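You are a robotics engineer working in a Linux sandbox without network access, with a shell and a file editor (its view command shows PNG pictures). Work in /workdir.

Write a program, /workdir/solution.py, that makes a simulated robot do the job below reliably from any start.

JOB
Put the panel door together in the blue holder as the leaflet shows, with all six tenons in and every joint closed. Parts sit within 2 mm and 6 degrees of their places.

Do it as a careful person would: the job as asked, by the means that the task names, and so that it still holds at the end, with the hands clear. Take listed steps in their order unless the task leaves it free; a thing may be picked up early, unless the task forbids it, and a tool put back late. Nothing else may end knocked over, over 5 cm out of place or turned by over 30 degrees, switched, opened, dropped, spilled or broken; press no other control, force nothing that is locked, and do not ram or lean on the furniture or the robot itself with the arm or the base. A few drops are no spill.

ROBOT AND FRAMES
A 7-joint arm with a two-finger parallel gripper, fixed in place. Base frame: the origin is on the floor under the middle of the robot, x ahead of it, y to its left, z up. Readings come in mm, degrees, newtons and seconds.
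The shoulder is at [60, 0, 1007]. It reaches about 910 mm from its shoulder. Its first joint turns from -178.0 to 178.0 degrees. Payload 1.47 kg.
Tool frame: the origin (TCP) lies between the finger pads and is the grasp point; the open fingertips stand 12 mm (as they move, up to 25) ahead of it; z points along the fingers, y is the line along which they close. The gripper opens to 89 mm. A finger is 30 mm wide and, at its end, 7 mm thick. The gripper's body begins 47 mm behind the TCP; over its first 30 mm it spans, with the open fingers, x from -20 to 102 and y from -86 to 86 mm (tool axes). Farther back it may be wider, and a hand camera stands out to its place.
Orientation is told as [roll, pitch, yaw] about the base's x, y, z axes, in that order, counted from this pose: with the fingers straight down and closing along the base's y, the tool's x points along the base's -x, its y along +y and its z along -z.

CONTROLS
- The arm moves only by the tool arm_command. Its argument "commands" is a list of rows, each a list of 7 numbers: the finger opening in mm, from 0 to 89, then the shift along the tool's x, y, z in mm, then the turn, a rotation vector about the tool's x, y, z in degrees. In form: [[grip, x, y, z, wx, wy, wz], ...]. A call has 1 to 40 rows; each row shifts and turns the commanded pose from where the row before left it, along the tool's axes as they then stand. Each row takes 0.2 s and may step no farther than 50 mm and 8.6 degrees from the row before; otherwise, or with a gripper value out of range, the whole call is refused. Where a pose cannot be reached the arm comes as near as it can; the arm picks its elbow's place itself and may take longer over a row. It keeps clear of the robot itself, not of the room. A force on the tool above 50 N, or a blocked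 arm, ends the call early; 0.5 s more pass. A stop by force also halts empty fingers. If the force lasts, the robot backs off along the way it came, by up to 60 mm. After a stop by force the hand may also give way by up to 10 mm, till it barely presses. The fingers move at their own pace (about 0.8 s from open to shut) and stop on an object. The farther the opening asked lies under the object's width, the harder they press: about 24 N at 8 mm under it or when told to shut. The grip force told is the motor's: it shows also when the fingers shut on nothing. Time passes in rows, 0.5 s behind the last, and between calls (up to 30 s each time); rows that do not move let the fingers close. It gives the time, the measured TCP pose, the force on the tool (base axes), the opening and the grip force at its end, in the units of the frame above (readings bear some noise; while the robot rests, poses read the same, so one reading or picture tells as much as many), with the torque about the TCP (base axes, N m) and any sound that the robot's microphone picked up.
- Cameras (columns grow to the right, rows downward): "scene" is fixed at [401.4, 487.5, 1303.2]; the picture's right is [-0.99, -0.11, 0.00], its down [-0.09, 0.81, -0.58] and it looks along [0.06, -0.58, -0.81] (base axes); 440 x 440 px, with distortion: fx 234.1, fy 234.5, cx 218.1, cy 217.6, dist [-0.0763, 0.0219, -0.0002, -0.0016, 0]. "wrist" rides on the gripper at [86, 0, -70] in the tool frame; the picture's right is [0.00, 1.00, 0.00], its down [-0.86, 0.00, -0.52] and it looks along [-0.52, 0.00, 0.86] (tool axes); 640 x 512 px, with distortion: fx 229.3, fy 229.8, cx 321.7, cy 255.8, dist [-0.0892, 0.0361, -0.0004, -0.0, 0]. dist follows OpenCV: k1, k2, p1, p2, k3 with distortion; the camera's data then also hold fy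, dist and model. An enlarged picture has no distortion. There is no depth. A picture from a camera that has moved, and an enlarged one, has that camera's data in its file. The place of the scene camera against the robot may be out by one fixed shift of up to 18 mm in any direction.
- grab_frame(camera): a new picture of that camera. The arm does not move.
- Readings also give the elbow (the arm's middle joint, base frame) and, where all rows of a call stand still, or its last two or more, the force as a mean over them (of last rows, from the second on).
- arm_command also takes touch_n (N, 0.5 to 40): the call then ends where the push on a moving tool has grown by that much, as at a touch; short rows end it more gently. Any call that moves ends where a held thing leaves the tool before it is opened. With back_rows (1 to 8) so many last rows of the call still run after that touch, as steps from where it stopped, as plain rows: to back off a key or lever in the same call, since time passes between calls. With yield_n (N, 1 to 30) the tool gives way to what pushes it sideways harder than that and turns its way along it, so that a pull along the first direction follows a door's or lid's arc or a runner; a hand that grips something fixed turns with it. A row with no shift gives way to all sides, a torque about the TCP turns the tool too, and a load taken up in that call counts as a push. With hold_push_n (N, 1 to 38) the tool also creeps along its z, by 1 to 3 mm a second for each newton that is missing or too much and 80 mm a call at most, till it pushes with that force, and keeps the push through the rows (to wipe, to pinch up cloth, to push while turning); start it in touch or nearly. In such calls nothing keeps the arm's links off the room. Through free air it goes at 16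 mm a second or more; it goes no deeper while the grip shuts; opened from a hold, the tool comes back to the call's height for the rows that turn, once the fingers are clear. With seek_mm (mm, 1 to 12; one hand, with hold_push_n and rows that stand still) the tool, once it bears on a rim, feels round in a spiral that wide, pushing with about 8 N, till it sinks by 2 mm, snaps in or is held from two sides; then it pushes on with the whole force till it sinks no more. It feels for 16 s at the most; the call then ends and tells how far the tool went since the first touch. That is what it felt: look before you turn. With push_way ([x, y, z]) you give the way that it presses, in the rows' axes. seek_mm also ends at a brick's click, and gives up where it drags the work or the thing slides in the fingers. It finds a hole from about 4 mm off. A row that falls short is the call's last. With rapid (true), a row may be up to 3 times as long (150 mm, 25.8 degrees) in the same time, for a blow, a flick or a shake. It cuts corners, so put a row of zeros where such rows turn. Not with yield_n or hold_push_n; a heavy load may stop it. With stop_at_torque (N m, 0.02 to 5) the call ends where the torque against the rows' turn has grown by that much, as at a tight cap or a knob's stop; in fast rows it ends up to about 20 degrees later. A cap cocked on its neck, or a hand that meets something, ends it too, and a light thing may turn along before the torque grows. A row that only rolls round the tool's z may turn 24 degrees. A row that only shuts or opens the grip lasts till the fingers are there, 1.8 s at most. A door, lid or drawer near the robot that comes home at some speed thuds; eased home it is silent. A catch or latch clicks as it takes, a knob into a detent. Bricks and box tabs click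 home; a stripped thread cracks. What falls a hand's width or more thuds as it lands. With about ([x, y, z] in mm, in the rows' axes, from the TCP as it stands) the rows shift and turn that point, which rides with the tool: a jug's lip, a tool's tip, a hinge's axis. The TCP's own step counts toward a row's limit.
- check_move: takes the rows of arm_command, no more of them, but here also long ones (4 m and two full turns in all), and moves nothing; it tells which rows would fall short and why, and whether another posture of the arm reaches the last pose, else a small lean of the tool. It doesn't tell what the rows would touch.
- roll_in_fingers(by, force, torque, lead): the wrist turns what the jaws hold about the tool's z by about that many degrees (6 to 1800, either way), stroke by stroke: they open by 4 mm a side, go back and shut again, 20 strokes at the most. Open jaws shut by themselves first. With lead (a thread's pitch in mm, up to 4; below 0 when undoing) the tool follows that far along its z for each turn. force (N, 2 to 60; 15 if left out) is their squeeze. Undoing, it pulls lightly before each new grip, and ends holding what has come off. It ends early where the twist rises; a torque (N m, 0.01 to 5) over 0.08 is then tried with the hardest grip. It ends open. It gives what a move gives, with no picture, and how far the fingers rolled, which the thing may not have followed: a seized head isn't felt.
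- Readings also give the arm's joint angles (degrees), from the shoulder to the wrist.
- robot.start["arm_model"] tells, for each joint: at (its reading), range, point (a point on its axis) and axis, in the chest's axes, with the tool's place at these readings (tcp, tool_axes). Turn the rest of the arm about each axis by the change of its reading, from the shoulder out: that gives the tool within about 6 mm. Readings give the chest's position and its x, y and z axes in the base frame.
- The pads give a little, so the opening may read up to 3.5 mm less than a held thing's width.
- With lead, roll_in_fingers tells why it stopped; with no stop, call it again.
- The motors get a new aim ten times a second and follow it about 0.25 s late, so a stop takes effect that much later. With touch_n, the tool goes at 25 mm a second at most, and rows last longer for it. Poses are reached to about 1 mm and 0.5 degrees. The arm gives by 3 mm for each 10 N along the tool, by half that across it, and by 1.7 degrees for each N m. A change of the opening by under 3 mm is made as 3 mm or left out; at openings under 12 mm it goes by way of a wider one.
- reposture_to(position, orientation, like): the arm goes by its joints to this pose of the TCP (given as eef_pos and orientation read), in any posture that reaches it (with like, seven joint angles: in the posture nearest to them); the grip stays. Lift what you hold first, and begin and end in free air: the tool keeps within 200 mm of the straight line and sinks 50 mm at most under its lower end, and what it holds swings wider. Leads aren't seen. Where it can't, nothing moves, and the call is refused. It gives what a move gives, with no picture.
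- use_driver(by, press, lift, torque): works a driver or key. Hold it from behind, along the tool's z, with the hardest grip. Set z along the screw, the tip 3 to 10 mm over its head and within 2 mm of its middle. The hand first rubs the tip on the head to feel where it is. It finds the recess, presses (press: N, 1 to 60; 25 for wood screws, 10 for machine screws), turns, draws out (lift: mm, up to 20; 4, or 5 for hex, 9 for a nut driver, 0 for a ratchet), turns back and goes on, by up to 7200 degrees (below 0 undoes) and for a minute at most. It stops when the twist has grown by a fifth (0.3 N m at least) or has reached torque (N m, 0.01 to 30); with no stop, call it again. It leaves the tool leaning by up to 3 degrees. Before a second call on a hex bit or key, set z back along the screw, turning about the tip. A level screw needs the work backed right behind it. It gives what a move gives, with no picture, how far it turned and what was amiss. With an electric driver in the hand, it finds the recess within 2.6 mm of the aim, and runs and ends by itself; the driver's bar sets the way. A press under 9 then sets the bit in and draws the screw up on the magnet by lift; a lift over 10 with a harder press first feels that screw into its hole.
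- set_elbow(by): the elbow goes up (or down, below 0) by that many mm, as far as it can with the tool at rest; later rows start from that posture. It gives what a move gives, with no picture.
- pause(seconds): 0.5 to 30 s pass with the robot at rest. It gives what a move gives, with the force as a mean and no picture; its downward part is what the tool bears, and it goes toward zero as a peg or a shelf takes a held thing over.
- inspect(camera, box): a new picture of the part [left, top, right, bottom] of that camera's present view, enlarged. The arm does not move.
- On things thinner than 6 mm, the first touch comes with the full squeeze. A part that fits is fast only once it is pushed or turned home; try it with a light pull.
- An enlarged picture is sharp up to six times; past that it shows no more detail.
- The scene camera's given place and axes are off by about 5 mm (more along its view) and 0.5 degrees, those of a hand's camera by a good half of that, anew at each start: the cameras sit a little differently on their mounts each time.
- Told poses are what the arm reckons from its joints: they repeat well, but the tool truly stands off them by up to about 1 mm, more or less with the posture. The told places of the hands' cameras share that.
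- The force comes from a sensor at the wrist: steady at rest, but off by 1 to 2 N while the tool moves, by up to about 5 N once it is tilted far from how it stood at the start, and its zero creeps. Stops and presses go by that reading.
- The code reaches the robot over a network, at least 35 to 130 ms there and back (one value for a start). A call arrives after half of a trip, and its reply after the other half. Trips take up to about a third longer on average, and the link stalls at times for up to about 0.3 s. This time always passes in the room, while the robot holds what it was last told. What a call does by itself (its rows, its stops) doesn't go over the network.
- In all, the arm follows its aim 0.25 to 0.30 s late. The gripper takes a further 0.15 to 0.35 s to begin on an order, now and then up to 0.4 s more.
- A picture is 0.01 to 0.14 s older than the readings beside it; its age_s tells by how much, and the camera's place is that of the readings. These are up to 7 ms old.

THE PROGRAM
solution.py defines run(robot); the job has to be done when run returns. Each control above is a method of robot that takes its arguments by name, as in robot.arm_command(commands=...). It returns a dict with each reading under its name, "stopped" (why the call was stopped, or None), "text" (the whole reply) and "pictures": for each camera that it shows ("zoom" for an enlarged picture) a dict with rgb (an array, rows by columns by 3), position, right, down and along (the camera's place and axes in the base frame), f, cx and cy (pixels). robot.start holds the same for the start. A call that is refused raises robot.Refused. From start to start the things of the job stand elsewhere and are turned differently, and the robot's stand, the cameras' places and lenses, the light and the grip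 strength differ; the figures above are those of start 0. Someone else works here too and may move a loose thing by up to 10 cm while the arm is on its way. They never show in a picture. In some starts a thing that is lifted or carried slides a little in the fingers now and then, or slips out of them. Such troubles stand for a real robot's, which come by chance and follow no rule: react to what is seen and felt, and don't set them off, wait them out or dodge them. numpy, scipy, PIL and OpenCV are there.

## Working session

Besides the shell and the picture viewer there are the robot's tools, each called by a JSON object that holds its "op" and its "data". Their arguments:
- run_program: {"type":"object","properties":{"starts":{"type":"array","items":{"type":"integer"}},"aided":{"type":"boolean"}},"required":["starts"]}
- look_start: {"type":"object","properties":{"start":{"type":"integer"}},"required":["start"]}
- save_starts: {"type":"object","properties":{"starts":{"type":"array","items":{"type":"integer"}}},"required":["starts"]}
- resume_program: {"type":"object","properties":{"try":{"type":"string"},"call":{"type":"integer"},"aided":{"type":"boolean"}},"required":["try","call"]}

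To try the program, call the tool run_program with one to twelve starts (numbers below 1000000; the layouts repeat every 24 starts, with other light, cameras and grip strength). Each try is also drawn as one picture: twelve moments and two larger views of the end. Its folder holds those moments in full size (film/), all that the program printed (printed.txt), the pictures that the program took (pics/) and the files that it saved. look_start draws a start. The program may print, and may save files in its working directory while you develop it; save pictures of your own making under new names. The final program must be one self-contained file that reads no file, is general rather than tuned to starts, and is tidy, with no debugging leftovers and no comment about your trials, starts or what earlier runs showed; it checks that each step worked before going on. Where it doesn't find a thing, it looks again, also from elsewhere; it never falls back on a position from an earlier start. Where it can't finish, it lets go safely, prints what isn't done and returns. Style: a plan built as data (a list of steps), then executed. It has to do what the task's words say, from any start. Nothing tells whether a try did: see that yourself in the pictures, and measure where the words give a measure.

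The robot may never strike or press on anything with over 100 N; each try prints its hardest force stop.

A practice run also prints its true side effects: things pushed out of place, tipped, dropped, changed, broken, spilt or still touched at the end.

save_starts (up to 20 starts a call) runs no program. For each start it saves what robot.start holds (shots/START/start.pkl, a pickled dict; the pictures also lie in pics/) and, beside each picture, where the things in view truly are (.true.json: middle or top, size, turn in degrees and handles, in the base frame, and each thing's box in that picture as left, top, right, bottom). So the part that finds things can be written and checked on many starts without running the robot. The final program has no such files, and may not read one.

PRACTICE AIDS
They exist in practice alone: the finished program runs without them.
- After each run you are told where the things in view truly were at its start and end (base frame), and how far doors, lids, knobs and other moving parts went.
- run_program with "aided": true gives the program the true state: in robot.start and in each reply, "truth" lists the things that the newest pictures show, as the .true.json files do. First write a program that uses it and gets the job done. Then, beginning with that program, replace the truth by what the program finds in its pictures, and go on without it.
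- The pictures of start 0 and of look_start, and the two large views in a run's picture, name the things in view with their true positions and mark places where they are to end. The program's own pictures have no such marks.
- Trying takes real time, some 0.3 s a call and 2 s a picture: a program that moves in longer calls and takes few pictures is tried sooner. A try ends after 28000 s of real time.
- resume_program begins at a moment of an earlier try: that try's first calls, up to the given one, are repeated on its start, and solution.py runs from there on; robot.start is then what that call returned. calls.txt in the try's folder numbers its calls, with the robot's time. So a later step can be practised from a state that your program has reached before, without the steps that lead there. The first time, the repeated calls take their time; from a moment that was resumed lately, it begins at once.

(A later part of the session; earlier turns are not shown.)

{"op": "run_program", "data": {"starts": [1008,1014,1010,1013], "aided": true}}

```text
start 1008: the program ran to its end; ended at 750 s after 417 calls; force stops 0; side effects: none; picture: runs/037_start1008/film.png
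truly, at the start (base frame, mm): door stile middle [605.0, 71.0, 769.0], turned 103.0 degrees; door stile middle [535.0, 80.0, 769.0], turned -90.0 degrees; end rail middle [783.0, 205.0, 811.0], turned -77.0 degrees; middle rail middle [733.0, 318.0, 811.0], turned -34.0 degrees; end rail middle [746.0, 457.0, 811.0], turned -11.0 degrees; loose tenon middle [520.0, 415.0, 767.0], turned -90.0 degrees; loose tenon middle [520.0, 365.0, 767.0], turned -90.0 degrees; loose tenon middle [520.0, 315.0, 767.0], turned -90.0 degrees; loose tenon middle [575.0, 415.0, 767.0], turned -90.0 degrees; loose tenon middle [575.0, 365.0, 767.0], turned -90.0 degrees; loose tenon middle [575.0, 315.0, 767.0], turned -90.0 degrees; door panel middle [582.0, -220.0, 818.0], turned -90.0 degrees; door panel middle [682.0, -220.0, 818.0], turned -90.0 degrees
truly, at the end (base frame, mm): door stile middle [705.0, 80.0, 779.0], turned -90.0 degrees; door stile middle [706.0, 81.0, 944.0], turned -90.0 degrees; end rail middle [705.0, -69.0, 861.0], turned 90.0 degrees; middle rail middle [706.0, 81.0, 861.0], turned 90.0 degrees; end rail middle [705.0, 231.0, 861.0], turned -90.0 degrees; door panel middle [706.0, 6.0, 861.0], turned 90.0 degrees; door panel middle [705.0, 156.0, 861.0], turned 90.0 degrees; door parts board middle [645.0, 80.0, 755.0], turned -90.0 degrees; door holder middle [705.0, 80.0, 763.0], turned -90.0 degrees
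The door is put together.

start 1014: the program ran to its end; ended at 788 s after 428 calls; force stops 0; side effects: none; picture: runs/037_start1014/film.png
truly, at the start (base frame, mm): door stile middle [560.0, 30.0, 769.0], turned -90.0 degrees; door stile middle [485.0, 30.0, 769.0], turned -90.0 degrees; end rail middle [482.0, 457.0, 802.0], turned -116.0 degrees; middle rail middle [756.0, 380.0, 811.0], turned 98.0 degrees; end rail middle [832.0, 313.0, 750.0], turned 90.0 degrees; loose tenon middle [470.0, 365.0, 767.0], turned -90.0 degrees; loose tenon middle [470.0, 315.0, 767.0], turned -90.0 degrees; loose tenon middle [470.0, 265.0, 767.0], turned -90.0 degrees; loose tenon middle [525.0, 365.0, 767.0], turned -90.0 degrees; loose tenon middle [525.0, 315.0, 767.0], turned -90.0 degrees; loose tenon middle [525.0, 265.0, 767.0], turned -90.0 degrees; door panel middle [532.0, -270.0, 818.0], turned -90.0 degrees; door panel middle [632.0, -270.0, 818.0], turned -90.0 degrees; door holder middle [655.0, 30.0, 763.0], turned -90.0 degrees; door parts board middle [595.0, 30.0, 755.0], turned -90.0 degrees; blue t-shirt middle [662.0, -532.0, 758.0], its own corners (two of the hem, then the upper outer ends) [[512.0, -647.0, 742.0], [595.0, -521.0, 765.0], [545.0, -594.0, 746.0], [424.0, -567.0, 747.0]], the middle of its top edge [526.0, -405.0, 742.0], 25% lying open
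truly, at the end (base frame, mm): door stile middle [656.0, 29.0, 779.0], turned -90.0 degrees; door stile middle [656.0, 30.0, 944.0], turned -90.0 degrees; end rail middle [655.0, 179.0, 861.0], turned -89.0 degrees; middle rail middle [656.0, 30.0, 861.0], turned 90.0 degrees; end rail middle [655.0, -120.0, 861.0], turned 91.0 degrees; door panel middle [656.0, -45.0, 861.0], turned -90.0 degrees; door panel middle [656.0, 104.0, 861.0], turned 90.0 degrees; door holder middle [655.0, 30.0, 763.0], turned -90.0 degrees; door parts board middle [595.0, 30.0, 755.0], turned -90.0 degrees
Setback: the tenon slipped out of the fingers.
The door is put together.

start 1010: the program ran to its end; ended at 874 s after 463 calls; force stops 0; side effects: none; picture: runs/037_start1010/film.png
truly, at the start (base frame, mm): door stile middle [440.0, -65.0, 769.0], turned -90.0 degrees; door stile middle [385.0, -20.0, 769.0], turned -90.0 degrees; end rail middle [638.0, 6.0, 811.0], turned 88.0 degrees; middle rail middle [645.0, 218.0, 811.0], turned 13.0 degrees; end rail middle [531.0, 336.0, 811.0], turned -112.0 degrees; loose tenon middle [370.0, 315.0, 767.0], turned -90.0 degrees; loose tenon middle [370.0, 265.0, 767.0], turned -90.0 degrees; loose tenon middle [370.0, 215.0, 767.0], turned -90.0 degrees; loose tenon middle [425.0, 315.0, 767.0], turned -90.0 degrees; loose tenon middle [425.0, 265.0, 767.0], turned -90.0 degrees; loose tenon middle [425.0, 215.0, 767.0], turned -90.0 degrees; door panel middle [432.0, -320.0, 818.0], turned -90.0 degrees; door panel middle [532.0, -320.0, 818.0], turned -90.0 degrees; door parts board middle [495.0, -20.0, 755.0], turned -90.0 degrees; door holder middle [555.0, -20.0, 763.0], turned -90.0 degrees
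truly, at the end (base frame, mm): door stile middle [555.0, -21.0, 779.0], turned -90.0 degrees; door stile middle [555.0, -21.0, 944.0], turned -90.0 degrees; end rail middle [555.0, -171.0, 861.0], turned 89.0 degrees; middle rail middle [555.0, -20.0, 861.0], turned -90.0 degrees; end rail middle [555.0, 129.0, 861.0], turned -90.0 degrees; door panel middle [555.0, 54.0, 861.0], turned 90.0 degrees; door panel middle [555.0, -96.0, 861.0], turned -90.0 degrees; door holder middle [555.0, -20.0, 763.0], turned -90.0 degrees; door parts board middle [495.0, -20.0, 755.0], turned -90.0 degrees
Setback: the arm was stopped on its way (stopped in row 15: the held thing left the tool; the commanded pose is now the measured one).
Setback: the tenon slipped out of the fingers.
The door is put together.

start 1013: the program ran to its end; ended at 730 s after 399 calls; force stops 0; side effects: none; picture: runs/037_start1013/film.png
truly, at the start (base frame, mm): door stile middle [510.0, 80.0, 769.0], turned -90.0 degrees; door stile middle [435.0, 80.0, 769.0], turned -90.0 degrees; end rail middle [550.0, 325.0, 811.0], turned -175.0 degrees; middle rail middle [797.0, 430.0, 750.0], turned 104.0 degrees; end rail middle [699.0, 316.0, 811.0], turned -175.0 degrees; loose tenon middle [420.0, 415.0, 767.0], turned -90.0 degrees; loose tenon middle [420.0, 365.0, 767.0], turned -90.0 degrees; loose tenon middle [420.0, 315.0, 767.0], turned -90.0 degrees; loose tenon middle [475.0, 415.0, 767.0], turned -90.0 degrees; loose tenon middle [475.0, 365.0, 767.0], turned -90.0 degrees; loose tenon middle [475.0, 315.0, 767.0], turned -90.0 degrees; door panel middle [482.0, -220.0, 818.0], turned -90.0 degrees; door panel middle [582.0, -220.0, 818.0], turned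 -90.0 degrees
truly, at the end (base frame, mm): door stile middle [605.0, 81.0, 779.0], turned -90.0 degrees; door stile middle [605.0, 80.0, 944.0], turned -90.0 degrees; end rail middle [605.0, -70.0, 861.0], turned 89.0 degrees; middle rail middle [606.0, 80.0, 861.0], turned -91.0 degrees; end rail middle [605.0, 231.0, 861.0], turned -90.0 degrees; door panel middle [605.0, 5.0, 861.0], turned 90.0 degrees; door panel middle [605.0, 155.0, 861.0], turned 90.0 degrees; door parts board middle [545.0, 80.0, 755.0], turned -90.0 degrees; door holder middle [605.0, 80.0, 763.0], turned -90.0 degrees
The door is put together.
```

```bash
cd /workdir/dev; ls; wc -l p*_*.py; cat build.sh; cat st.py; cat t8.py
```

```text
b1.py
b2.py
b3.py
base0.py
build.sh
c1.py
col.py
debug.py
drops.py
e1.py
e2.py
e3.py
e_.py
ed.py
final_036.py
hand_overlay.py
kin0.py
lg.sh
m1.py
mont.py
mounts.pkl
mounts2.pkl
off.py
ov.py
p1_geom.py
p2_arm.py
p3_shapes.py
p4_vision.py
p5_find.py
p6_plan.py
p7_look.py
p8_job.py
pushes.py
st.py
t1.py
t10.py
t11.py
t12.py
t13.py
t14.py
t15.py
t16.py
t17.py
t18.py
t19.py
t2.py
t20.py
t21.py
t22.py
t23.py
t24.py
t25.py
t26.py
t27.py
t28.py
t29.py
t3.py
t30.py
t4.py
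t5.py
t6.py
t7.py
t8.py
t9.py
tb.py
truth.py
v1.py
v2.py
v3.py
v4.py
v5.py
v6.py
x1.py
   154 p1_geom.py
   222 p2_arm.py
   145 p3_shapes.py
   248 p4_vision.py
   174 p5_find.py
   264 p6_plan.py
   428 p7_look.py
   492 p8_job.py
  2127 total
#!/bin/bash
cd /workdir/dev; cat p[0-9]_*.py > ../solution.py
if [ "$1" != final ]; then cat debug.py >> ../solution.py; fi
if [ "$1" = drops ]; then cat drops.py >> ../solution.py; fi
python -m pyflakes ../solution.py 2>/dev/null | head; python -m py_compile ../solution.py && wc -l ../solution.py
from off import *
class R:
    class Refused(Exception): pass
SH={s.name:s for s in KIT}; SEATS=[q for st in PLAN for q in st.seats]
def joiner(start):
    r=R(); r.start=pickle.load(open(f'/workdir/shots/{start%24}/start.pkl','rb')); return Joiner(r)
def restore(run,n=None):
    S=pickle.load(open(f'/workdir/runs/{run}/states.pkl','rb')); s=S[-1] if n is None else [s for s in S if s['n']>=n][0]
    j=joiner(int(run.split('start')[1])); W=j.place; W.holder,W.leaflet=s['holder'],s['leaflet']; j.arm.aim=s['aim']
    W.parts=[Part(SH[n],p,None if i is None else SEATS[i]) for n,p,i in s['parts']]; return j
def why(j,part):
    P=j.planner; G=grasps_of(part.shape); c=P.posture_costs(part.shape,G,part.pose,LIFT); ok=np.nonzero(np.isfinite(c))[0]
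    tools=part.pose@np.array([g.tool for g in G]); print(part.shape.name,part.pose[:3,3],'long axis',part.pose[:3,2],'grasps',len(G),'lean ok',(lean_of(tools)<62).sum(),'reach ok',len(ok))
    obs=j.place.obstacles(part); t=[P.tightness(tools[i],G[i],obs,LIFT) for i in ok]; good=ok[np.isfinite(t)] if len(ok) else []
    print('  free',len(good),sorted(set((int(G[i].width),int(lean_of(tools[i]))) for i in good)))
    if len(ok) and not len(good):
        best=max(ok,key=lambda i:P.room(tools[i],hand_boxes(G[i].opening),obs)); print('  best room',P.room(tools[best],hand_boxes(G[best].opening),obs),G[best].width,lean_of(tools[best]))
        print('  ',[(s.name,round(hand_boxes(G[best].opening).at(tools[best]).clearance(s.solid.at(p)),1)) for s,p in j.place.things(part) if hand_boxes(G[best].opening).at(tools[best]).clearance(s.solid.at(p))<3])
def view_at(j,run,call,opening=89):
    fn=pic_files(run)[call]; d=json.load(open(fn[:-4]+'.json')); d['rgb']=cv2.imread(fn)[:,:,::-1].copy(); d['call']=call
    F=first_meta(run); told=frame(np.c_[d['right'],d['down'],d['along']],d['position'])
    if d['rgb'].shape[:2]==(512,640) and 'dist' in d: tool=told@F
    else:
        m=[v for f in run_fits(run) for v in f['views'] if v[0].get('call')==call]; return run_view(run,*m[0],j.camera)
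    return View(d,tool,opening,j.camera)
@cache
def first_meta(run):
    m,tool,_=run_fits(run)[0]['views'][0]; return inverse(frame(np.c_[m['right'],m['down'],m['along']],m['position']))@tool
def wide_calls(run,a,b): return [int(l.split()[0]) for l in open(f'/workdir/runs/{run}/calls.txt') if 'grab_frame' in l and a<=int(l.split()[0])<=b]
_restore=restore
def restore(run,n=None):
    S=pickle.load(open(f'/workdir/runs/{run}/states.pkl','rb')); s=S[-1] if n is None else [s for s in S if s['n']>=n][0]
    j=_restore(run,n); j.camera.mount=s['mount']; j.camera.board_tint=s['tint']; return j
def crop(v,p,r=30,scale=4):
    u=v.project(np.array([p],float))[0].round().astype(int); im=np.pad(v.rgb,((r,r),(r,r),(0,0)))
    u=np.clip(u,0,np.array(v.rgb.shape[1::-1])-1); c=im[u[1]:u[1]+2*r,u[0]:u[0]+2*r]
    return cv2.resize((255*(c[:,:,::-1]/255.)**0.7).astype(np.uint8),None,fx=scale,fy=scale,interpolation=cv2.INTER_CUBIC)
def dry(j):
    j.fit_part=lambda p,t,s: print('  FIT',p.shape.name,t.grasp.width,lean_of(p.pose@t.grasp.tool).round(),lean_of(t.tool).round(),t.grasp.contact,'%.1f'%t.cost)
    j.park=lambda p,t: print('  PARK',p.shape.name,t.grasp.width,lean_of(p.pose@t.grasp.tool).round(),lean_of(t.tool).round(),t.goal[:3,3],t.goal[2,:3],'%.1f'%t.cost)
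    j.scoop_up=lambda p,c,g: print('  SCOOP',c.grasp.contact,'open %.1f lean %.0f'%(c.opening,lean_of(p.pose@c.path[0])),(p.pose@c.path[1])[:3,3],(p.pose@c.path[1])[:3,2],g[:3,3])
    j.push=lambda p,t,w: print('  PUSH',p.shape.name,lean_of(t).round(),w)
    t0=time.time()
    try: j.advance(j.next_seats())
    except Setback as e:
        if 'dragged' not in str(e): print('  ',e,'%.0fs'%(time.time()-t0))
exec(open('/workdir/dev/off.py').read()); exec(open('truth.py').read())
M=pickle.load(open('mounts2.pkl','rb'))
class R:
    class Refused(Exception): pass
def tpose(t,s):
    c=t['centre']; n=t['name']
    if 'stile' in n: return STILE,shift(c)@spin(Z*t['yaw'])@spin(X*t['tilt'])
    if 'tenon' in n: return TENON,shift(c)@spin(Z*t['yaw'])
    if 'panel' in n: return PANEL,shift(c)@spin(Z*t['yaw'])@spin(X*2.4)
    sh=END_RAIL if 'end' in n else MIDDLE_RAIL
    if t['tilt']<5: return sh,shift(c[0],c[1],t['foot_top_z'][0]+62.5)@spin(Z*t['yaw'])
    if c[2]==750: return sh,shift(c)@spin(Z*t['yaw'])@spin(X*90)
    return sh,shift(c)@spin(Z*t['yaw'])@spin(Y*t['tilt'])
def desc(j,part,tr):
    k=j.arm.kinematics; a=part.pose@tr.grasp.tool; b=tr.tool
    qa,qb=k.elbow_up(a),k.elbow_up(b)
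    bad=''.join('!IK' for q,p in ((qa,a),(qb,b)) if distance(k.forward(q)[0],p)[0]>1)
    return '%s%s w%d l%d/%d t%d/%d c%.1f%s'%(part.shape.name[:3],tr.grasp.contact.round().astype(int)[::2],tr.grasp.width,lean_of(a)+.5,lean_of(b)+.5,k.twist(a),k.twist(b),tr.cost,bad)
for s in [int(a) for a in sys.argv[1:]] or range(24):
    r=R(); r.start=pickle.load(open(f'/workdir/shots/{s}/start.pkl','rb')); j=Joiner(r); W=j.place; T=true_things(s); t0=time.time()
    up=[t for t in T if 'stile' in t['name'] and t['tilt']>90][0]['centre']
    W.holder=shift(up[0]+170,up[1],759)@spin(Z*-90)
    W.leaflet=M[s][2] if s in M else W.holder@shift(-40,150,-19)
    W.parts=[Part(*tpose(t,s)) for t in T if any(k in t['name'] for k in ('stile','tenon','panel','rail'))]
    log=[]; j.arm.aim=W.stations()[0]; j.arm.gap=j.arm.opening=30
    def go(p,load):
        W.load=load; path=W.route_to(p)
        if path is None: log.append('NOROUTE')
        j.arm.aim=p
    def move(part,tr,rise,seat):
        d=desc(j,part,tr)
        if tr.cost>1.2 or '!' in d or not seat: log.append(('' if seat else 'PARK ')+d)
        j.arm.gap=j.arm.opening=tr.grasp.opening
        t=part.pose@tr.grasp.tool; go(backed(t),Boxes()); W.parts.remove(part); j.arm.aim=raised(t,LIFT); j.arm.gap=tr.grasp.width; j.arm.opening=0
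        go(W.planner.within_reach(raised(tr.tool,rise)),part.shape.hull.at(inverse(tr.grasp.tool))); j.arm.aim=backed(tr.tool); W.parts.append(Part(part.shape,raised(tr.goal,-seat.drop if seat else 0),seat))
    j.fit_part=lambda part,tr,seat:move(part,tr,seat.depth+HOVER-seat.drop,seat)
    j.park=lambda part,tr:move(part,tr,LIFT,None)
    try:
        for it in range(20):
            seats=next(filter(None,map(j.open_seats,PLAN)),None)
            if not seats: break
            j.advance(seats)
        else: log.append('LOOP')
    except Setback as e: log.append('FAIL '+str(e))
    print(s,'%.0fs'%(time.time()-t0),' | '.join(log),flush=True)
```

```bash
cd /workdir/dev; cat p1_*.py p2_arm.py
```

```text
"""Assembles a frame-and-panel door in its holder, in the order of the leaflet.

Every part is found with the wrist camera by fitting its edges, and is measured
again in the fingers before it is joined. Lengths are in mm, angles in degrees,
and poses are 4x4 matrices. In a part's own frame x runs along the door, y
through it and z upwards.
"""
import itertools
from collections import Counter
from dataclasses import dataclass
from functools import cache, cached_property, partial

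import cv2
import numpy as np
from scipy import ndimage
from scipy.sparse.csgraph import connected_components
from scipy.spatial import cKDTree
from scipy.spatial.transform import Rotation


class Setback(Exception):
    """A step did not work out; it may be tried again."""


# ---------------------------------------------------------------- geometry

X, Y, Z = np.eye(3)
CORNERS = np.array(list(itertools.product((-1, 1), repeat=3)), float)


def frame(axes=None, origin=(0, 0, 0)):
    pose = np.eye(4)
    if axes is not None:
        pose[:3, :3] = axes
    pose[:3, 3] = origin
    return pose


def shift(*offset):
    return frame(None, np.ravel(offset))


def spin(rotation_vector):
    return frame(cv2.Rodrigues(np.radians(np.array(rotation_vector, float)))[0])


def nudge(change):
    """The pose for three shifts followed by a rotation vector."""
    return shift(change[:3]) @ spin(change[3:6])


def inverse(pose):
    return frame(pose[:3, :3].T, -pose[:3, :3].T @ pose[:3, 3])


def difference(first, second):
    """The nudge, in the first pose's axes, that leads to the second."""
    step = inverse(first) @ second
    return np.r_[step[:3, 3], Rotation.from_matrix(step[:3, :3]).as_rotvec(degrees=True)]


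def distance(first, second):
    """How far two poses lie apart, in mm and in degrees."""
    step = difference(first, second)
    return np.linalg.norm(step[:3]), np.linalg.norm(step[3:])


def carry(pose, points):
    return np.asarray(points, float) @ pose[:3, :3].T + pose[:3, 3]


def unit(vectors):
    return vectors / np.maximum(np.linalg.norm(vectors, axis=-1, keepdims=True), 1e-9)


def wrap(angle):
    return (angle + 180) % 360 - 180


def heading(vectors):
    return np.degrees(np.arctan2(vectors[..., 1], vectors[..., 0]))


def angle_between(first, second):
    return np.degrees(np.arccos(np.clip(unit(first) @ unit(second), -1, 1)))


def slab_passage(start, rays, half):
    """How far along each ray it enters and leaves a box that lies round the origin."""
    near, far = (-half - start) / (rays + 1e-9), (half - start) / (rays + 1e-9)
    return np.minimum(near, far).max(-1), np.maximum(near, far).min(-1)


class Boxes:
    """A solid made of boxes."""

    def __init__(self, poses=(), halves=()):
        self.poses = np.reshape(poses, (-1, 4, 4))
        self.halves = np.reshape(halves, (-1, 3))

    @classmethod
    def spanning(cls, *spans):
        """Boxes from spans (x0, x1, y0, y1, z0, z1)."""
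        spans = np.array(spans, float).reshape(-1, 3, 2)
        return cls([shift(middle) for middle in spans.mean(2)], np.ptp(spans, axis=2) / 2)

    def __add__(self, other):
        return Boxes(np.concatenate([self.poses, other.poses]),
                     np.concatenate([self.halves, other.halves]))

    def at(self, *poses):
        return Boxes(np.concatenate([pose @ self.poses for pose in poses]),
                     np.tile(self.halves, (len(poses), 1)))

    def grown(self, margin):
        return Boxes(self.poses, np.maximum(self.halves + margin, 0.01))

    def corners(self):
        local = CORNERS * self.halves[:, None]
        return (local @ self.poses[:, :3, :3].transpose(0, 2, 1)
                + self.poses[:, None, :3, 3]).reshape(-1, 3)

    def clearance(self, other, enough=40.0):
        """A lower bound of the gap to other boxes; negative where they overlap."""
        apart = other.poses[None, :, :3, 3] - self.poses[:, None, :3, 3]
        own, their = ((np.abs(b.poses[:, :3, :3]) @ b.halves[..., None])[..., 0]
                      for b in (self, other))
        i, j = np.nonzero((np.abs(apart) - own[:, None] - their[None]).max(2) < enough)
        if not len(i):
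            return enough
        a = self.poses[i, :3, :3].transpose(0, 2, 1)
        b = other.poses[j, :3, :3].transpose(0, 2, 1)
        axes = np.concatenate([a, b, unit(np.cross(a[:, :, None], b[:, None])).reshape(-1, 9, 3)], 1)
        reach = (np.abs(axes @ a.transpose(0, 2, 1)) @ self.halves[i, :, None]
                 + np.abs(axes @ b.transpose(0, 2, 1)) @ other.halves[j, :, None])
        gaps = (np.abs(axes @ apart[i, j, :, None]) - reach)[..., 0]
        gaps[np.linalg.norm(axes, axis=2) < 0.5] = -np.inf
        return min(enough, gaps.max(1).min())

    def contain(self, points):
        inside = np.zeros(len(points), bool)
        for pose, half in zip(self.poses, self.halves):
            inside |= (np.abs(carry(inverse(pose), points)) <= half).all(1)
        return inside

    def hide(self, points, eye):
        """Which points cannot be seen from the eye."""
        hidden = np.zeros(len(points), bool)
        for pose, half in zip(self.poses, self.halves):
            enter, leave = slab_passage(carry(inverse(pose), eye), (points - eye) @ pose[:3, :3], half)
            hidden |= (enter < leave) & (enter < 1) & (leave > 0)
        return hidden


# ---------------------------------------------------------------- arm and hand

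TOOL_DOWN = frame(np.diag([-1.0, 1.0, -1.0]))
WIDE_OPEN = 89.0
CAMERA_PLACE = np.array([86.0, 0.0, -70.0])
HAND_BODY = Boxes.spanning(
    (-20, 20, -50, 50, -77, -47), (-36, 36, -50, 50, -150, -77), (-64, -30, -16, 16, -125, -80),
    (-46, 46, -46, 46, -290, -150))
HAND_CAMERA = Boxes.spanning((72, 106, -15, 15, -100, -64), (30, 85, -7, 7, -135, -85))


def fingertip(opening):
    """How far the fingertips stand ahead of the TCP; they swing on 55 mm links."""
    return np.sqrt(55.0 ** 2 - (opening / 2 - 8.9) ** 2) - 29.8


def finger_boxes(opening):
    pad, tip = opening / 2, fingertip(opening)
    finger = [(15, pad, pad + 7, tip - 12, tip), (15, pad, pad + 12, tip - 37, tip - 12),
              (16, pad, pad + 26, tip - 60, tip - 37), (14, 20, max(pad + 42, 68), -100, tip - 52)]
    return Boxes.spanning(*[(-x, x, side * y0, side * y1, z0, z1)
                            for x, y0, y1, z0, z1 in finger for side in (1, -1)])


@cache
def hand_boxes(opening):
    return finger_boxes(opening) + HAND_BODY + HAND_CAMERA


def tool_pose(place, yaw, lean=(0, 0)):
    """The tool turned about the vertical, then leant by a horizontal rotation vector."""
    return shift(place) @ spin([*lean, 0]) @ spin(Z * yaw) @ TOOL_DOWN


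def yaw_of(tools):
    return np.degrees(np.arctan2(-tools[..., 1, 0] - tools[..., 0, 1], tools[..., 1, 1] - tools[..., 0, 0]))


def lean_of(tools):
    return np.degrees(np.arccos(np.clip(-tools[..., 2, 2], -1, 1)))


def straight(start, end, step=40.0, turn=7.5):
    """Evenly spaced poses after the start, up to the end."""
    change = difference(start, end)
    count = int(max(np.linalg.norm(change[:3]) / step, np.linalg.norm(change[3:]) / turn)) + 1
    return [start @ nudge(change * (i + 1) / count) for i in range(count)]


def nearest_on(path, pose):
    """The pose on the path that is nearest to a given one, or that one if it lies well off the path."""
    fine = [path[0]] + [stop for pair in zip(path, path[1:]) for stop in straight(*pair, 0.5, 0.2)]
    best = min(fine, key=lambda stop: np.abs((stop - pose) * (200, 200, 200, 1)).sum())
    return best if np.all(np.less(distance(best, pose), (4, 1.5))) else pose


class Kinematics:
    """What the arm can reach, from the model that the robot tells."""

    def __init__(self, start):
        model = start["arm_model"]
        chest = frame(np.transpose(start["chest axes"]), start["chest position"])
        self.rest = np.array(model["at"])
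        self.limits = np.array(model["range"])
        self.points = carry(chest, model["point"])
        self.axes = unit(np.array(model["axis"]) @ chest[:3, :3].T)
        self.tool = chest @ frame(np.transpose(model["tool_axes"]), model["tcp"])
        self.shoulder, elbow, wrist = self.points[[1, 3, 5]]
        self.span = np.linalg.norm(elbow - self.shoulder) + np.linalg.norm(wrist - elbow)
        wrist = carry(inverse(self.tool), wrist)
        self.wrist_back, self.wrist_aside = -wrist[2], np.linalg.norm(wrist[:2])

    def bearing(self, places):
        return heading(places[..., :2] - self.shoulder[:2])

    def twist(self, tools):
        """The tool's yaw, counted from where its camera faces away from the robot."""
        return wrap(yaw_of(tools) - self.bearing(tools[..., :3, 3]) - 180)

    def wrist(self, tools):
        along = tools[..., :3, 2]
        hub = tools[..., :3, 3] - along * self.wrist_back
        inward = self.shoulder - hub
        return hub + unit(inward - along * (inward * along).sum(-1, keepdims=True)) * self.wrist_aside

    def overreach(self, tools):
        """How much too far from the shoulder the wrist would be; below zero, how much too near."""
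        length = np.linalg.norm(self.wrist(tools) - self.shoulder, axis=-1)
        return length - np.clip(length, 225, self.span - 12)

    def forearm(self, pose):
        """A box around the wrist and the near half of the forearm."""
        wrist = self.wrist(pose)
        along = unit(self.shoulder + Z * 100 - wrist)
        across = unit(np.cross(Z, along))
        axes = np.c_[along, across, np.cross(along, across)]
        return Boxes(frame(axes, wrist + along * 70), (120, 70, 52))

    def forward(self, joints):
        chain, points, axes = np.eye(4), [], []
        for point, axis, angle in zip(self.points, self.axes, joints - self.rest):
            points.append(carry(chain, point))
            axes.append(chain[:3, :3] @ axis)
            chain = chain @ shift(point) @ spin(axis * angle) @ shift(-point)
        return chain @ self.tool, np.array(points), np.array(axes)

    def elbow_up(self, pose):
        """Joint angles that reach the pose with the elbow on top."""
        joints = np.array([self.bearing(pose[:3, 3]), 20, 0, 90, 0, 70, -self.twist(pose)], float)
        for _ in range(60):
            tool, points, axes = self.forward(joints)
            error = difference(tool, pose).reshape(2, 3) @ tool[:3, :3].T
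            error = np.r_[np.degrees(error[0] / 300), error[1]]
            jacobian = np.r_[np.cross(axes, tool[:3, 3] - points).T / 300, axes.T]
            solver = jacobian.T @ np.linalg.inv(jacobian @ jacobian.T + 1e-4 * np.eye(6))
            upright = np.eye(7)[2] * -0.3 * joints[2]
            step = solver @ error + (np.eye(7) - solver @ jacobian) @ upright
            joints = np.clip(joints + step / max(1, np.abs(step).max() / 20), *self.limits.T)
        return joints

    def sweep(self, start, end):
        """Poses that lead round the robot, turning the way that the wrist allows."""
        def coordinates(pose):
            place = pose[:3, 3]
            lean = unit(np.cross(-Z, pose[:3, 2])) * lean_of(pose)
            return np.r_[np.linalg.norm(place[:2] - self.shoulder[:2]), self.bearing(place), place[2],
                         self.twist(pose), lean[:2]]

        def pose_at(radius, bearing, height, twist, *lean):
            place = self.shoulder * (1, 1, 0) + carry(spin(Z * bearing), (radius, 0, height))
            return tool_pose(place, twist + bearing + 180, lean)

        first = coordinates(start)
        change = coordinates(end) - first
        length = np.linalg.norm([change[0], np.radians(change[1]) * first[0], change[2]])
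        turn = np.linalg.norm([change[1] + change[3], *change[4:]])
        count = int(max(length / 35, turn / 7)) + 1
        return [pose_at(*first + change * (i + 1) / count) for i in range(count - 1)] + [end]


class Arm:
    """The robot's controls, in base-frame poses."""

    def __init__(self, robot):
        self.robot = robot
        self.kinematics = Kinematics(robot.start)
        self.note(robot.start)
        self.aim = self.tool
        self.opening = min(self.gap, WIDE_OPEN)

    def note(self, reply):
        turn = Rotation.from_euler("xyz", reply["orientation"], degrees=True)
        self.tool = frame(turn.as_matrix(), reply["eef_pos"]) @ TOOL_DOWN
        self.force, self.torque = np.array(reply["force"]), np.array(reply["ft_torque"])
        self.gap = reply["finger_gap"]
        self.joints = np.array(reply["joint angles"])
        self.elbow = np.array(reply["elbow"])
        self.stopped = reply["stopped"]

    def follow(self, poses, **options):
        """Moves through the poses; returns False if the robot ended the move early."""
        path = [self.aim]
        for pose in poses:
            path += straight(path[-1], pose, 48, 8.4)
        for first in range(0, len(path) - 1, 40):
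            leg = path[first:first + 41]
            rows = [[float(self.opening), *difference(a, b).tolist()] for a, b in zip(leg, leg[1:])]
            self.note(self.robot.arm_command(commands=rows, **options))
            self.aim = leg[-1]
            if self.stopped or distance(self.aim, self.tool)[0] > 12:
                self.aim = nearest_on(leg, self.tool)
                return False
        return True

    def move(self, pose, step=40.0, **options):
        return self.follow(straight(self.aim, pose, step), **options)

    def resync(self):
        """In free air the tool stands at its aim, so the reckoning may be corrected."""
        error = difference(self.aim, self.tool)
        far_off = np.linalg.norm(error[:3]) > 2 or np.linalg.norm(error[3:]) > 0.8
        self.aim = self.aim @ nudge(error * (1.0 if far_off else 0.3))

    def settle_at(self, pose, points):
        """Goes to a pose, again while the joints' coarse steps leave these points aside; False at a touch."""
        for _ in range(4):
            if not self.follow(straight(self.aim, pose, 5) + [pose] * 2, touch_n=5):
                return False
            aside = carry(self.tool @ inverse(pose), points) - points
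            if np.linalg.norm(aside[:, :2], axis=1).max() < 0.6:
                break
            self.resync()
        return True

    def is_wound_up(self):
        """Whether the shoulder or the wrist has rolled over into a posture that soon meets a joint's limit."""
        return np.abs(self.joints - self.kinematics.elbow_up(self.aim))[[0, 2, 4]].max() > 80

    def keep_elbow_up(self):
        kinematics = self.kinematics
        sag = kinematics.forward(kinematics.elbow_up(self.aim))[1][3, 2] - self.elbow[2]
        if sag > 40:
            self.note(self.robot.set_elbow(by=float(sag)))

    def set_fingers(self, opening):
        self.opening = float(np.clip(opening, 0, WIDE_OPEN))
        self.follow([self.aim] * 2)

    def rest(self):
        self.note(self.robot.pause(seconds=0.5))

    def reposture(self, pose):
        """Goes to a pose in free air so as to end with the elbow on top; by rows if the robot finds no such way."""
        angles = Rotation.from_matrix((pose @ TOOL_DOWN)[:3, :3]).as_euler("xyz", degrees=True)
        try:
            self.note(self.robot.reposture_to(position=pose[:3, 3].tolist(), orientation=angles.tolist(),
                                              like=self.kinematics.elbow_up(pose).tolist()))
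        except self.robot.Refused:
            self.follow(self.kinematics.sweep(self.aim, pose))
        self.aim = pose if distance(pose, self.tool)[0] < 3 else self.tool
```

```bash
cd /workdir/dev; cat p6_plan.py
```

```text
# ---------------------------------------------------------------- planning grasps and routes

# In the holder's frame: the table, and the room beyond its end that the hand keeps out of.
FURNITURE = Boxes.spanning((-460, 1500, -280, 700, -80, TABLE_TOP), (-1500, -515, -190, 700, -80, 135))
OVER_THE_TABLE = Boxes.spanning((-420, 520, -250, 330, TABLE_TOP, 300))
# Where the fingertips may come on each kind of part; the least area for a firm grip, and one that makes it sure.
HOLDS = {
    STILE: ([X * x for x in (0, 25, -25, 50, -50)], 250, 800),
    END_RAIL: ([Z * z for z in (46, -46, 34, -34, 20, -20)], 200, 850),
    MIDDLE_RAIL: ([Z * z for z in (46, -46, 34, -34, 20, -20)], 200, 850),
    PANEL: ([np.array([x, 0, z]) for x in (0, 30, -30) for z in (46, -46, 60, -60)], 250, 850),
    TENON: ([np.array([x, 0, z]) for x in (0, 4, -4) for z in (9, -9, 5, -5)], 140, 340),
}
# A tenon that lies flat can only be pinched with the fingertips' corners, at these places.
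PINCHES = {TENON: [np.array([0, y, z]) for y in (3, -3) for z in (10, -10)]}
PAD = np.array([(x, 0, -z) for x in np.arange(-14, 15, 2) for z in np.arange(3, 37, 2)], float)
FINGER_ROOM = 11.0
STAND_OFF = 55.0
LIFT = 35.0
# A part enters its seat from this far above; it may have slid in the fingers, so it is looked at higher up.
ENTRY, HOVER = 8.0, 40.0


def raised(poses, height):
    return shift(Z * height) @ poses


def backed(tools, length=STAND_OFF):
    return tools @ shift(-Z * length)


@dataclass
class Grasp:
    """The tool's pose and the middle of the contact, both in the part's frame."""
    tool: np.ndarray
    contact: np.ndarray
    width: float
    firm: bool
    cost: float

    @property
    def opening(self):
        return self.width + FINGER_ROOM


@cache
def grasps_of(shape):
    holds, firm_area, sure_area = HOLDS[shape]
    thin, _, long = np.argsort(shape.half)
    grasps = []
    for axis, side, turn in itertools.product(np.flatnonzero(shape.half < 25), (1, -1), range(0, 360, 15)):
        width, closing = 2 * shape.half[axis], np.eye(3)[axis] * side
        approach = carry(spin(closing * turn), np.eye(3)[thin if axis == long else long])
        axes = np.c_[np.cross(closing, approach), closing, approach]
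        tips = [(hold + approach * bite, firm_area) for hold in holds for bite in (-9, -6, -3, 0, 3, 6, 10, 14)]
        tips += [(pinch + axes[:, 0] * corner, 10) for pinch in PINCHES.get(shape, ()) for corner in (0, 15, -15)]
        for tip, least_area in {(tuple(tip * (closing == 0)), area) for tip, area in tips}:
            pad = carry(frame(axes, tip), PAD)
            pad = pad[shape.hull.contain(pad)]
            area, tool = 4 * len(pad), backed(frame(axes, tip), fingertip(width))
            if area > least_area and (HAND_BODY + HAND_CAMERA).at(tool).clearance(shape.hull) > 6:
                cost = 3 * max(0, 1 - area / sure_area) + 0.1 * area / sure_area + 0.8 * (axis != thin)
                # How a panel is turned in the fingers shows only if the camera sees down its side.
                if shape is PANEL:
                    cost += 0.12 * np.clip(shape.half[0] + 6 - abs(carry(tool, CAMERA_PLACE)[0]), 0, 12)
                grasps.append(Grasp(tool, pad.mean(0), width, area > firm_area and axis != long, cost))
    return grasps


def tools_of(grasps, pose):
    return pose @ np.reshape([grasp.tool for grasp in grasps], (-1, 4, 4))


@dataclass
class Scoop:
    """A grasp of a lying part that begins askew, with one fingertip under an edge.

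    The path holds the tool's poses in the part's frame as it lies: before the edge, at the edge,
    and then swinging the part up about its far edge until it lies flat between the pads.
    """
    grasp: Grasp
    opening: float
    path: np.ndarray


@cache
def scoops_of(shape):
    """The ways to scoop up a flat part, those with the deepest bite first."""
    scoops, width = [], 2 * shape.half[1]
    for bite, skew, aside, inward, up, side in itertools.product(
            (22, 16, 11, 7, 4.5), range(10, 56, 5), (0, 25, -25), (Z, -Z, X, -X), (Y, -Y), (1, -1)):
        along = np.cross(up, inward)
        near, far = (inward * shape.half * end - up * width / 2 + along * aside for end in (-1, 1))
        axes = np.c_[along * side, up * side, inward]
        tool = backed(frame(axes, near + inward * bite + up * width / 2), fingertip(width))
        opening = (width + 6.5 + bite * np.sin(np.radians(skew))) / np.cos(np.radians(skew))
        pinch = shift(near) @ spin(along * skew) @ shift(up * (opening - width) / 2 - near) @ tool
        swing = [shift(far - near + carry(spin(along * turn), near - far)) @ pinch
                 for turn in np.linspace(0, skew, 6)[1:]]
        path = [shift(inward * -(bite + 8)) @ pinch, shift(inward * 4) @ pinch, *swing]
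        scoops.append(Scoop(Grasp(tool, near + inward * bite / 2 + up * width / 2, width, True, 0), opening,
                            np.array(path)))
    return scoops


def touching(spot, yaw, lean):
    """The tool's pose in which the lowest edge of the closed fingertips rests on a spot."""
    tool = tool_pose(spot, yaw, lean)
    ends = carry(tool, [(x, y, fingertip(0)) for x, y in oblong(-15, 15, -7, 7)])
    return shift(spot - ends[ends[:, 2] < ends[:, 2].min() + 0.5].mean(0)) @ tool


@dataclass
class Transfer:
    """A way to bring a part to a goal: the grasp, and the part's pose at the goal."""
    grasp: Grasp
    goal: np.ndarray
    cost: float

    @property
    def tool(self):
        return self.goal @ self.grasp.tool


class Planner:
    """Finds poses and paths that the arm can reach and that keep clear of given obstacles."""

    def __init__(self, kinematics):
        self.kinematics = kinematics
        self.tried = []

    def reaches(self, tools):
        return (self.kinematics.overreach(tools) == 0) & (np.abs(self.kinematics.twist(tools)) < 135)

    def room(self, tool, carried, obstacles):
        """The clearance of the arm's end, with the boxes that ride on the tool."""
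        return (carried.at(tool) + self.kinematics.forearm(tool)).clearance(obstacles)

    def posture_costs(self, shape, grasps, pose, rise):
        """For each grasp, how awkward it is to hold a part so; infinite beyond the arm's reach or under the part."""
        floor, tools = shape.hull.at(pose).corners()[:, 2].min(), tools_of(grasps, pose)
        levers = np.linalg.norm(np.reshape([grasp.contact for grasp in grasps], (-1, 3)) @ pose[:2, :3].T, axis=1)
        costs = ((lean_of(tools) / 35) ** 2 + levers * shape.half.prod() / 1e6
                 + np.abs(self.kinematics.twist(tools)) / 600)
        within = self.reaches(np.array([tools, raised(tools, rise), backed(tools)])).all(0)
        tips = tools[:, 2, 3] + tools[:, 2, 2] * 24 - np.abs(tools[:, 2, 0]) * 15
        return np.where(within & (lean_of(tools) < 62) & (tips > floor), costs, np.inf)

    def grasps_in_reach(self, shape, pose):
        return list(itertools.compress(
            grasps_of(shape), np.isfinite(self.posture_costs(shape, grasps_of(shape), pose, LIFT))))

    def attempts(self, pose):
        """The tool's poses in which a part has been gone for before, though it is still there."""
        return [tool for place, tool in self.tried if np.linalg.norm(place - pose[:3, 3]) < 5]

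    def tightness(self, tool, grasp, obstacles, rise):
        """The cost of little room for the hand at a grasp, on coming and on leaving."""
        opened, closed = hand_boxes(grasp.opening), hand_boxes(grasp.width)
        room = np.inf
        for stop, hand in [(tool, opened + closed), (backed(tool, STAND_OFF / 2), opened), (backed(tool), opened),
                           (raised(tool, rise / 2), closed), (raised(tool, rise), closed)]:
            room = min(room, self.room(stop, hand, obstacles))
            if room < (1.5 if grasp.firm else 0.5):
                return np.inf
        return 0.3 * max(0, 7 - room)

    def mover(self, shape, pose, obstacles):
        """A function that gives a part's best transfer to one of some goals, entered from `rise` above; or None."""
        @cache
        def cramped(index):
            return self.tightness(tools[index], grasps[index], obstacles, LIFT)

        def transfer(goals, rise):
            goals = [goal @ turn for goal in goals for turn in shape.symmetries]
            costs = taking + np.array([self.posture_costs(shape, grasps, goal, rise) for goal in goals])
            best = Transfer(None, None, np.inf)
            for i, j in zip(*np.unravel_index(np.argsort(costs, axis=None), costs.shape)):
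                if costs[i, j] >= best.cost - 0.05:
                    break
                cost = costs[i, j] + cramped(j)
                if cost < best.cost:
                    cost += self.tightness(goals[i] @ grasps[j].tool, grasps[j], obstacles, rise)
                if cost < best.cost:
                    best = Transfer(grasps[j], goals[i], cost)
            return best if best.grasp else None

        grasps = self.grasps_in_reach(shape, pose)
        tools = tools_of(grasps, pose)
        failures = sum(np.abs((tools - tool) * (50, 50, 50, 1)).max((1, 2)) < 15 for tool in self.attempts(pose))
        taking = (np.array([grasp.cost + 2 * (not grasp.firm) for grasp in grasps])
                  + self.posture_costs(shape, grasps, pose, LIFT) / 2 + failures)
        return transfer

    def scoops(self, shape, pose, obstacles):
        """Yields the ways in which a lying panel can be scooped up, the best first."""
        scoops = scoops_of(shape) if shape is PANEL else []
        paths = pose @ np.array([[backed(scoop.path[0]), *scoop.path, raised(scoop.path[-1], 0)]
                                 for scoop in scoops]).reshape(-1, 9, 4, 4)
        paths[:, -1] = raised(paths[:, -1], LIFT)
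        for index in np.flatnonzero(self.reaches(paths).all(1) & (lean_of(paths[:, 0]) < 62)):
            hand = hand_boxes(scoops[index].opening)
            if all(self.room(stop, hand, obstacles) > 0.2 for stop in paths[index, [2, 1, 0, 3, 5, 7, 8]]):
                yield scoops[index]

    def can_take(self, shape, pose, obstacles):
        """Whether several grasps have room on a part."""
        return sum(self.tightness(pose @ grasp.tool, grasp, obstacles, LIFT) < np.inf
                   for grasp in self.grasps_in_reach(shape, pose)[::3]) >= 3

    def fingertips_behind(self, hull, way):
        """Yields poses of the closed fingertips close behind a part's middle, the lowest and plainest first."""
        hand, middle = hand_boxes(0), hull.poses[0, :3, 3]
        heights = np.arange(hull.corners()[:, 2].min() + 2, middle[2] + 5, 10)[:2]
        for height, lean, twist in itertools.product(heights, (0, 20, -20, 35, -35, 45, -45), (90, -90, 0, 180)):
            tool = touching(np.r_[middle[:2], height], heading(way) + twist, np.cross(Z, way)[:2] * lean)
            tools = (shift(-way * back) @ tool for back in itertools.count(10, 3))
            yield next(tool for tool in tools if hand.at(tool).clearance(hull) > 2)

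    def pushes(self, shape, pose, obstacles, table):
        """Yields where the fingertips can be set and how they can push a part from there, the shortest way first."""
        hand, body = hand_boxes(0), shape.hull.grown(-2)
        for length, turn in itertools.product((20, 35, 60, 90, 130, 180, 240, 310, 390), range(0, 360, 30)):
            way = carry(spin(Z * (heading(pose[:3, np.argmin(np.abs(pose[2, :3]))]) + turn)), X)
            stops = np.array([shift(way * along) for along in np.linspace(0, length, length // 10 + 1)])
            track = stops[1:] @ pose
            if not table.contain(track[:, :3, 3])[-1] or body.at(*track).clearance(obstacles) < 0:
                continue
            for tool in self.fingertips_behind(shape.hull.at(pose), way):
                path = np.array([raised(tool, LIFT), *stops @ tool, raised(stops[-1] @ tool, LIFT)])
                if self.reaches(path).all() and all(self.room(stop, hand, obstacles) > 0.5 for stop in path):
                    yield tool, way * length
                    break

    def within_reach(self, pose):
        """The pose, brought towards the robot or away from it until the arm can take it."""
        inward = unit((self.kinematics.shoulder - pose[:3, 3]) * (1, 1, 0))
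        too_far = self.kinematics.overreach(pose) > 0
        for _ in range(60):
            if self.kinematics.overreach(pose) == 0:
                break
            pose = shift(inward * (6 if too_far else -6)) @ pose
        return pose

    def route(self, start, end, carried, obstacles, least_height):
        """The lowest path from one pose to another that keeps well clear, or None."""
        def clear(poses, margin):
            return all(self.room(pose, carried, obstacles) >= margin for pose in poses)

        rooms = np.array([self.room(pose, carried, obstacles) for pose in (start, end)])
        for (margin, snug), rise in itertools.product(((24, 6), (24, 2.5), (10, 2.5), (8, 0.5)), range(0, 330, 20)):
            leaving, coming = np.minimum(rooms - 0.5, snug)
            height = max(min(start[2, 3], end[2, 3]), least_height) + rise
            first, last = (self.within_reach(raised(pose, max(0, height - pose[2, 3]))) for pose in (start, end))
            if not clear([first, last], margin):
                continue
            across = [self.within_reach(pose) for pose in self.kinematics.sweep(first, last)]
            finely = [pose for pair in zip([first] + across, across) for pose in straight(*pair, 18)]
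            if (clear(straight(start, first, 10), leaving) and clear(straight(last, end, 10), coming)
                    and clear(finely, margin)):
                return straight(start, first) + across + straight(last, end)
        return None
```

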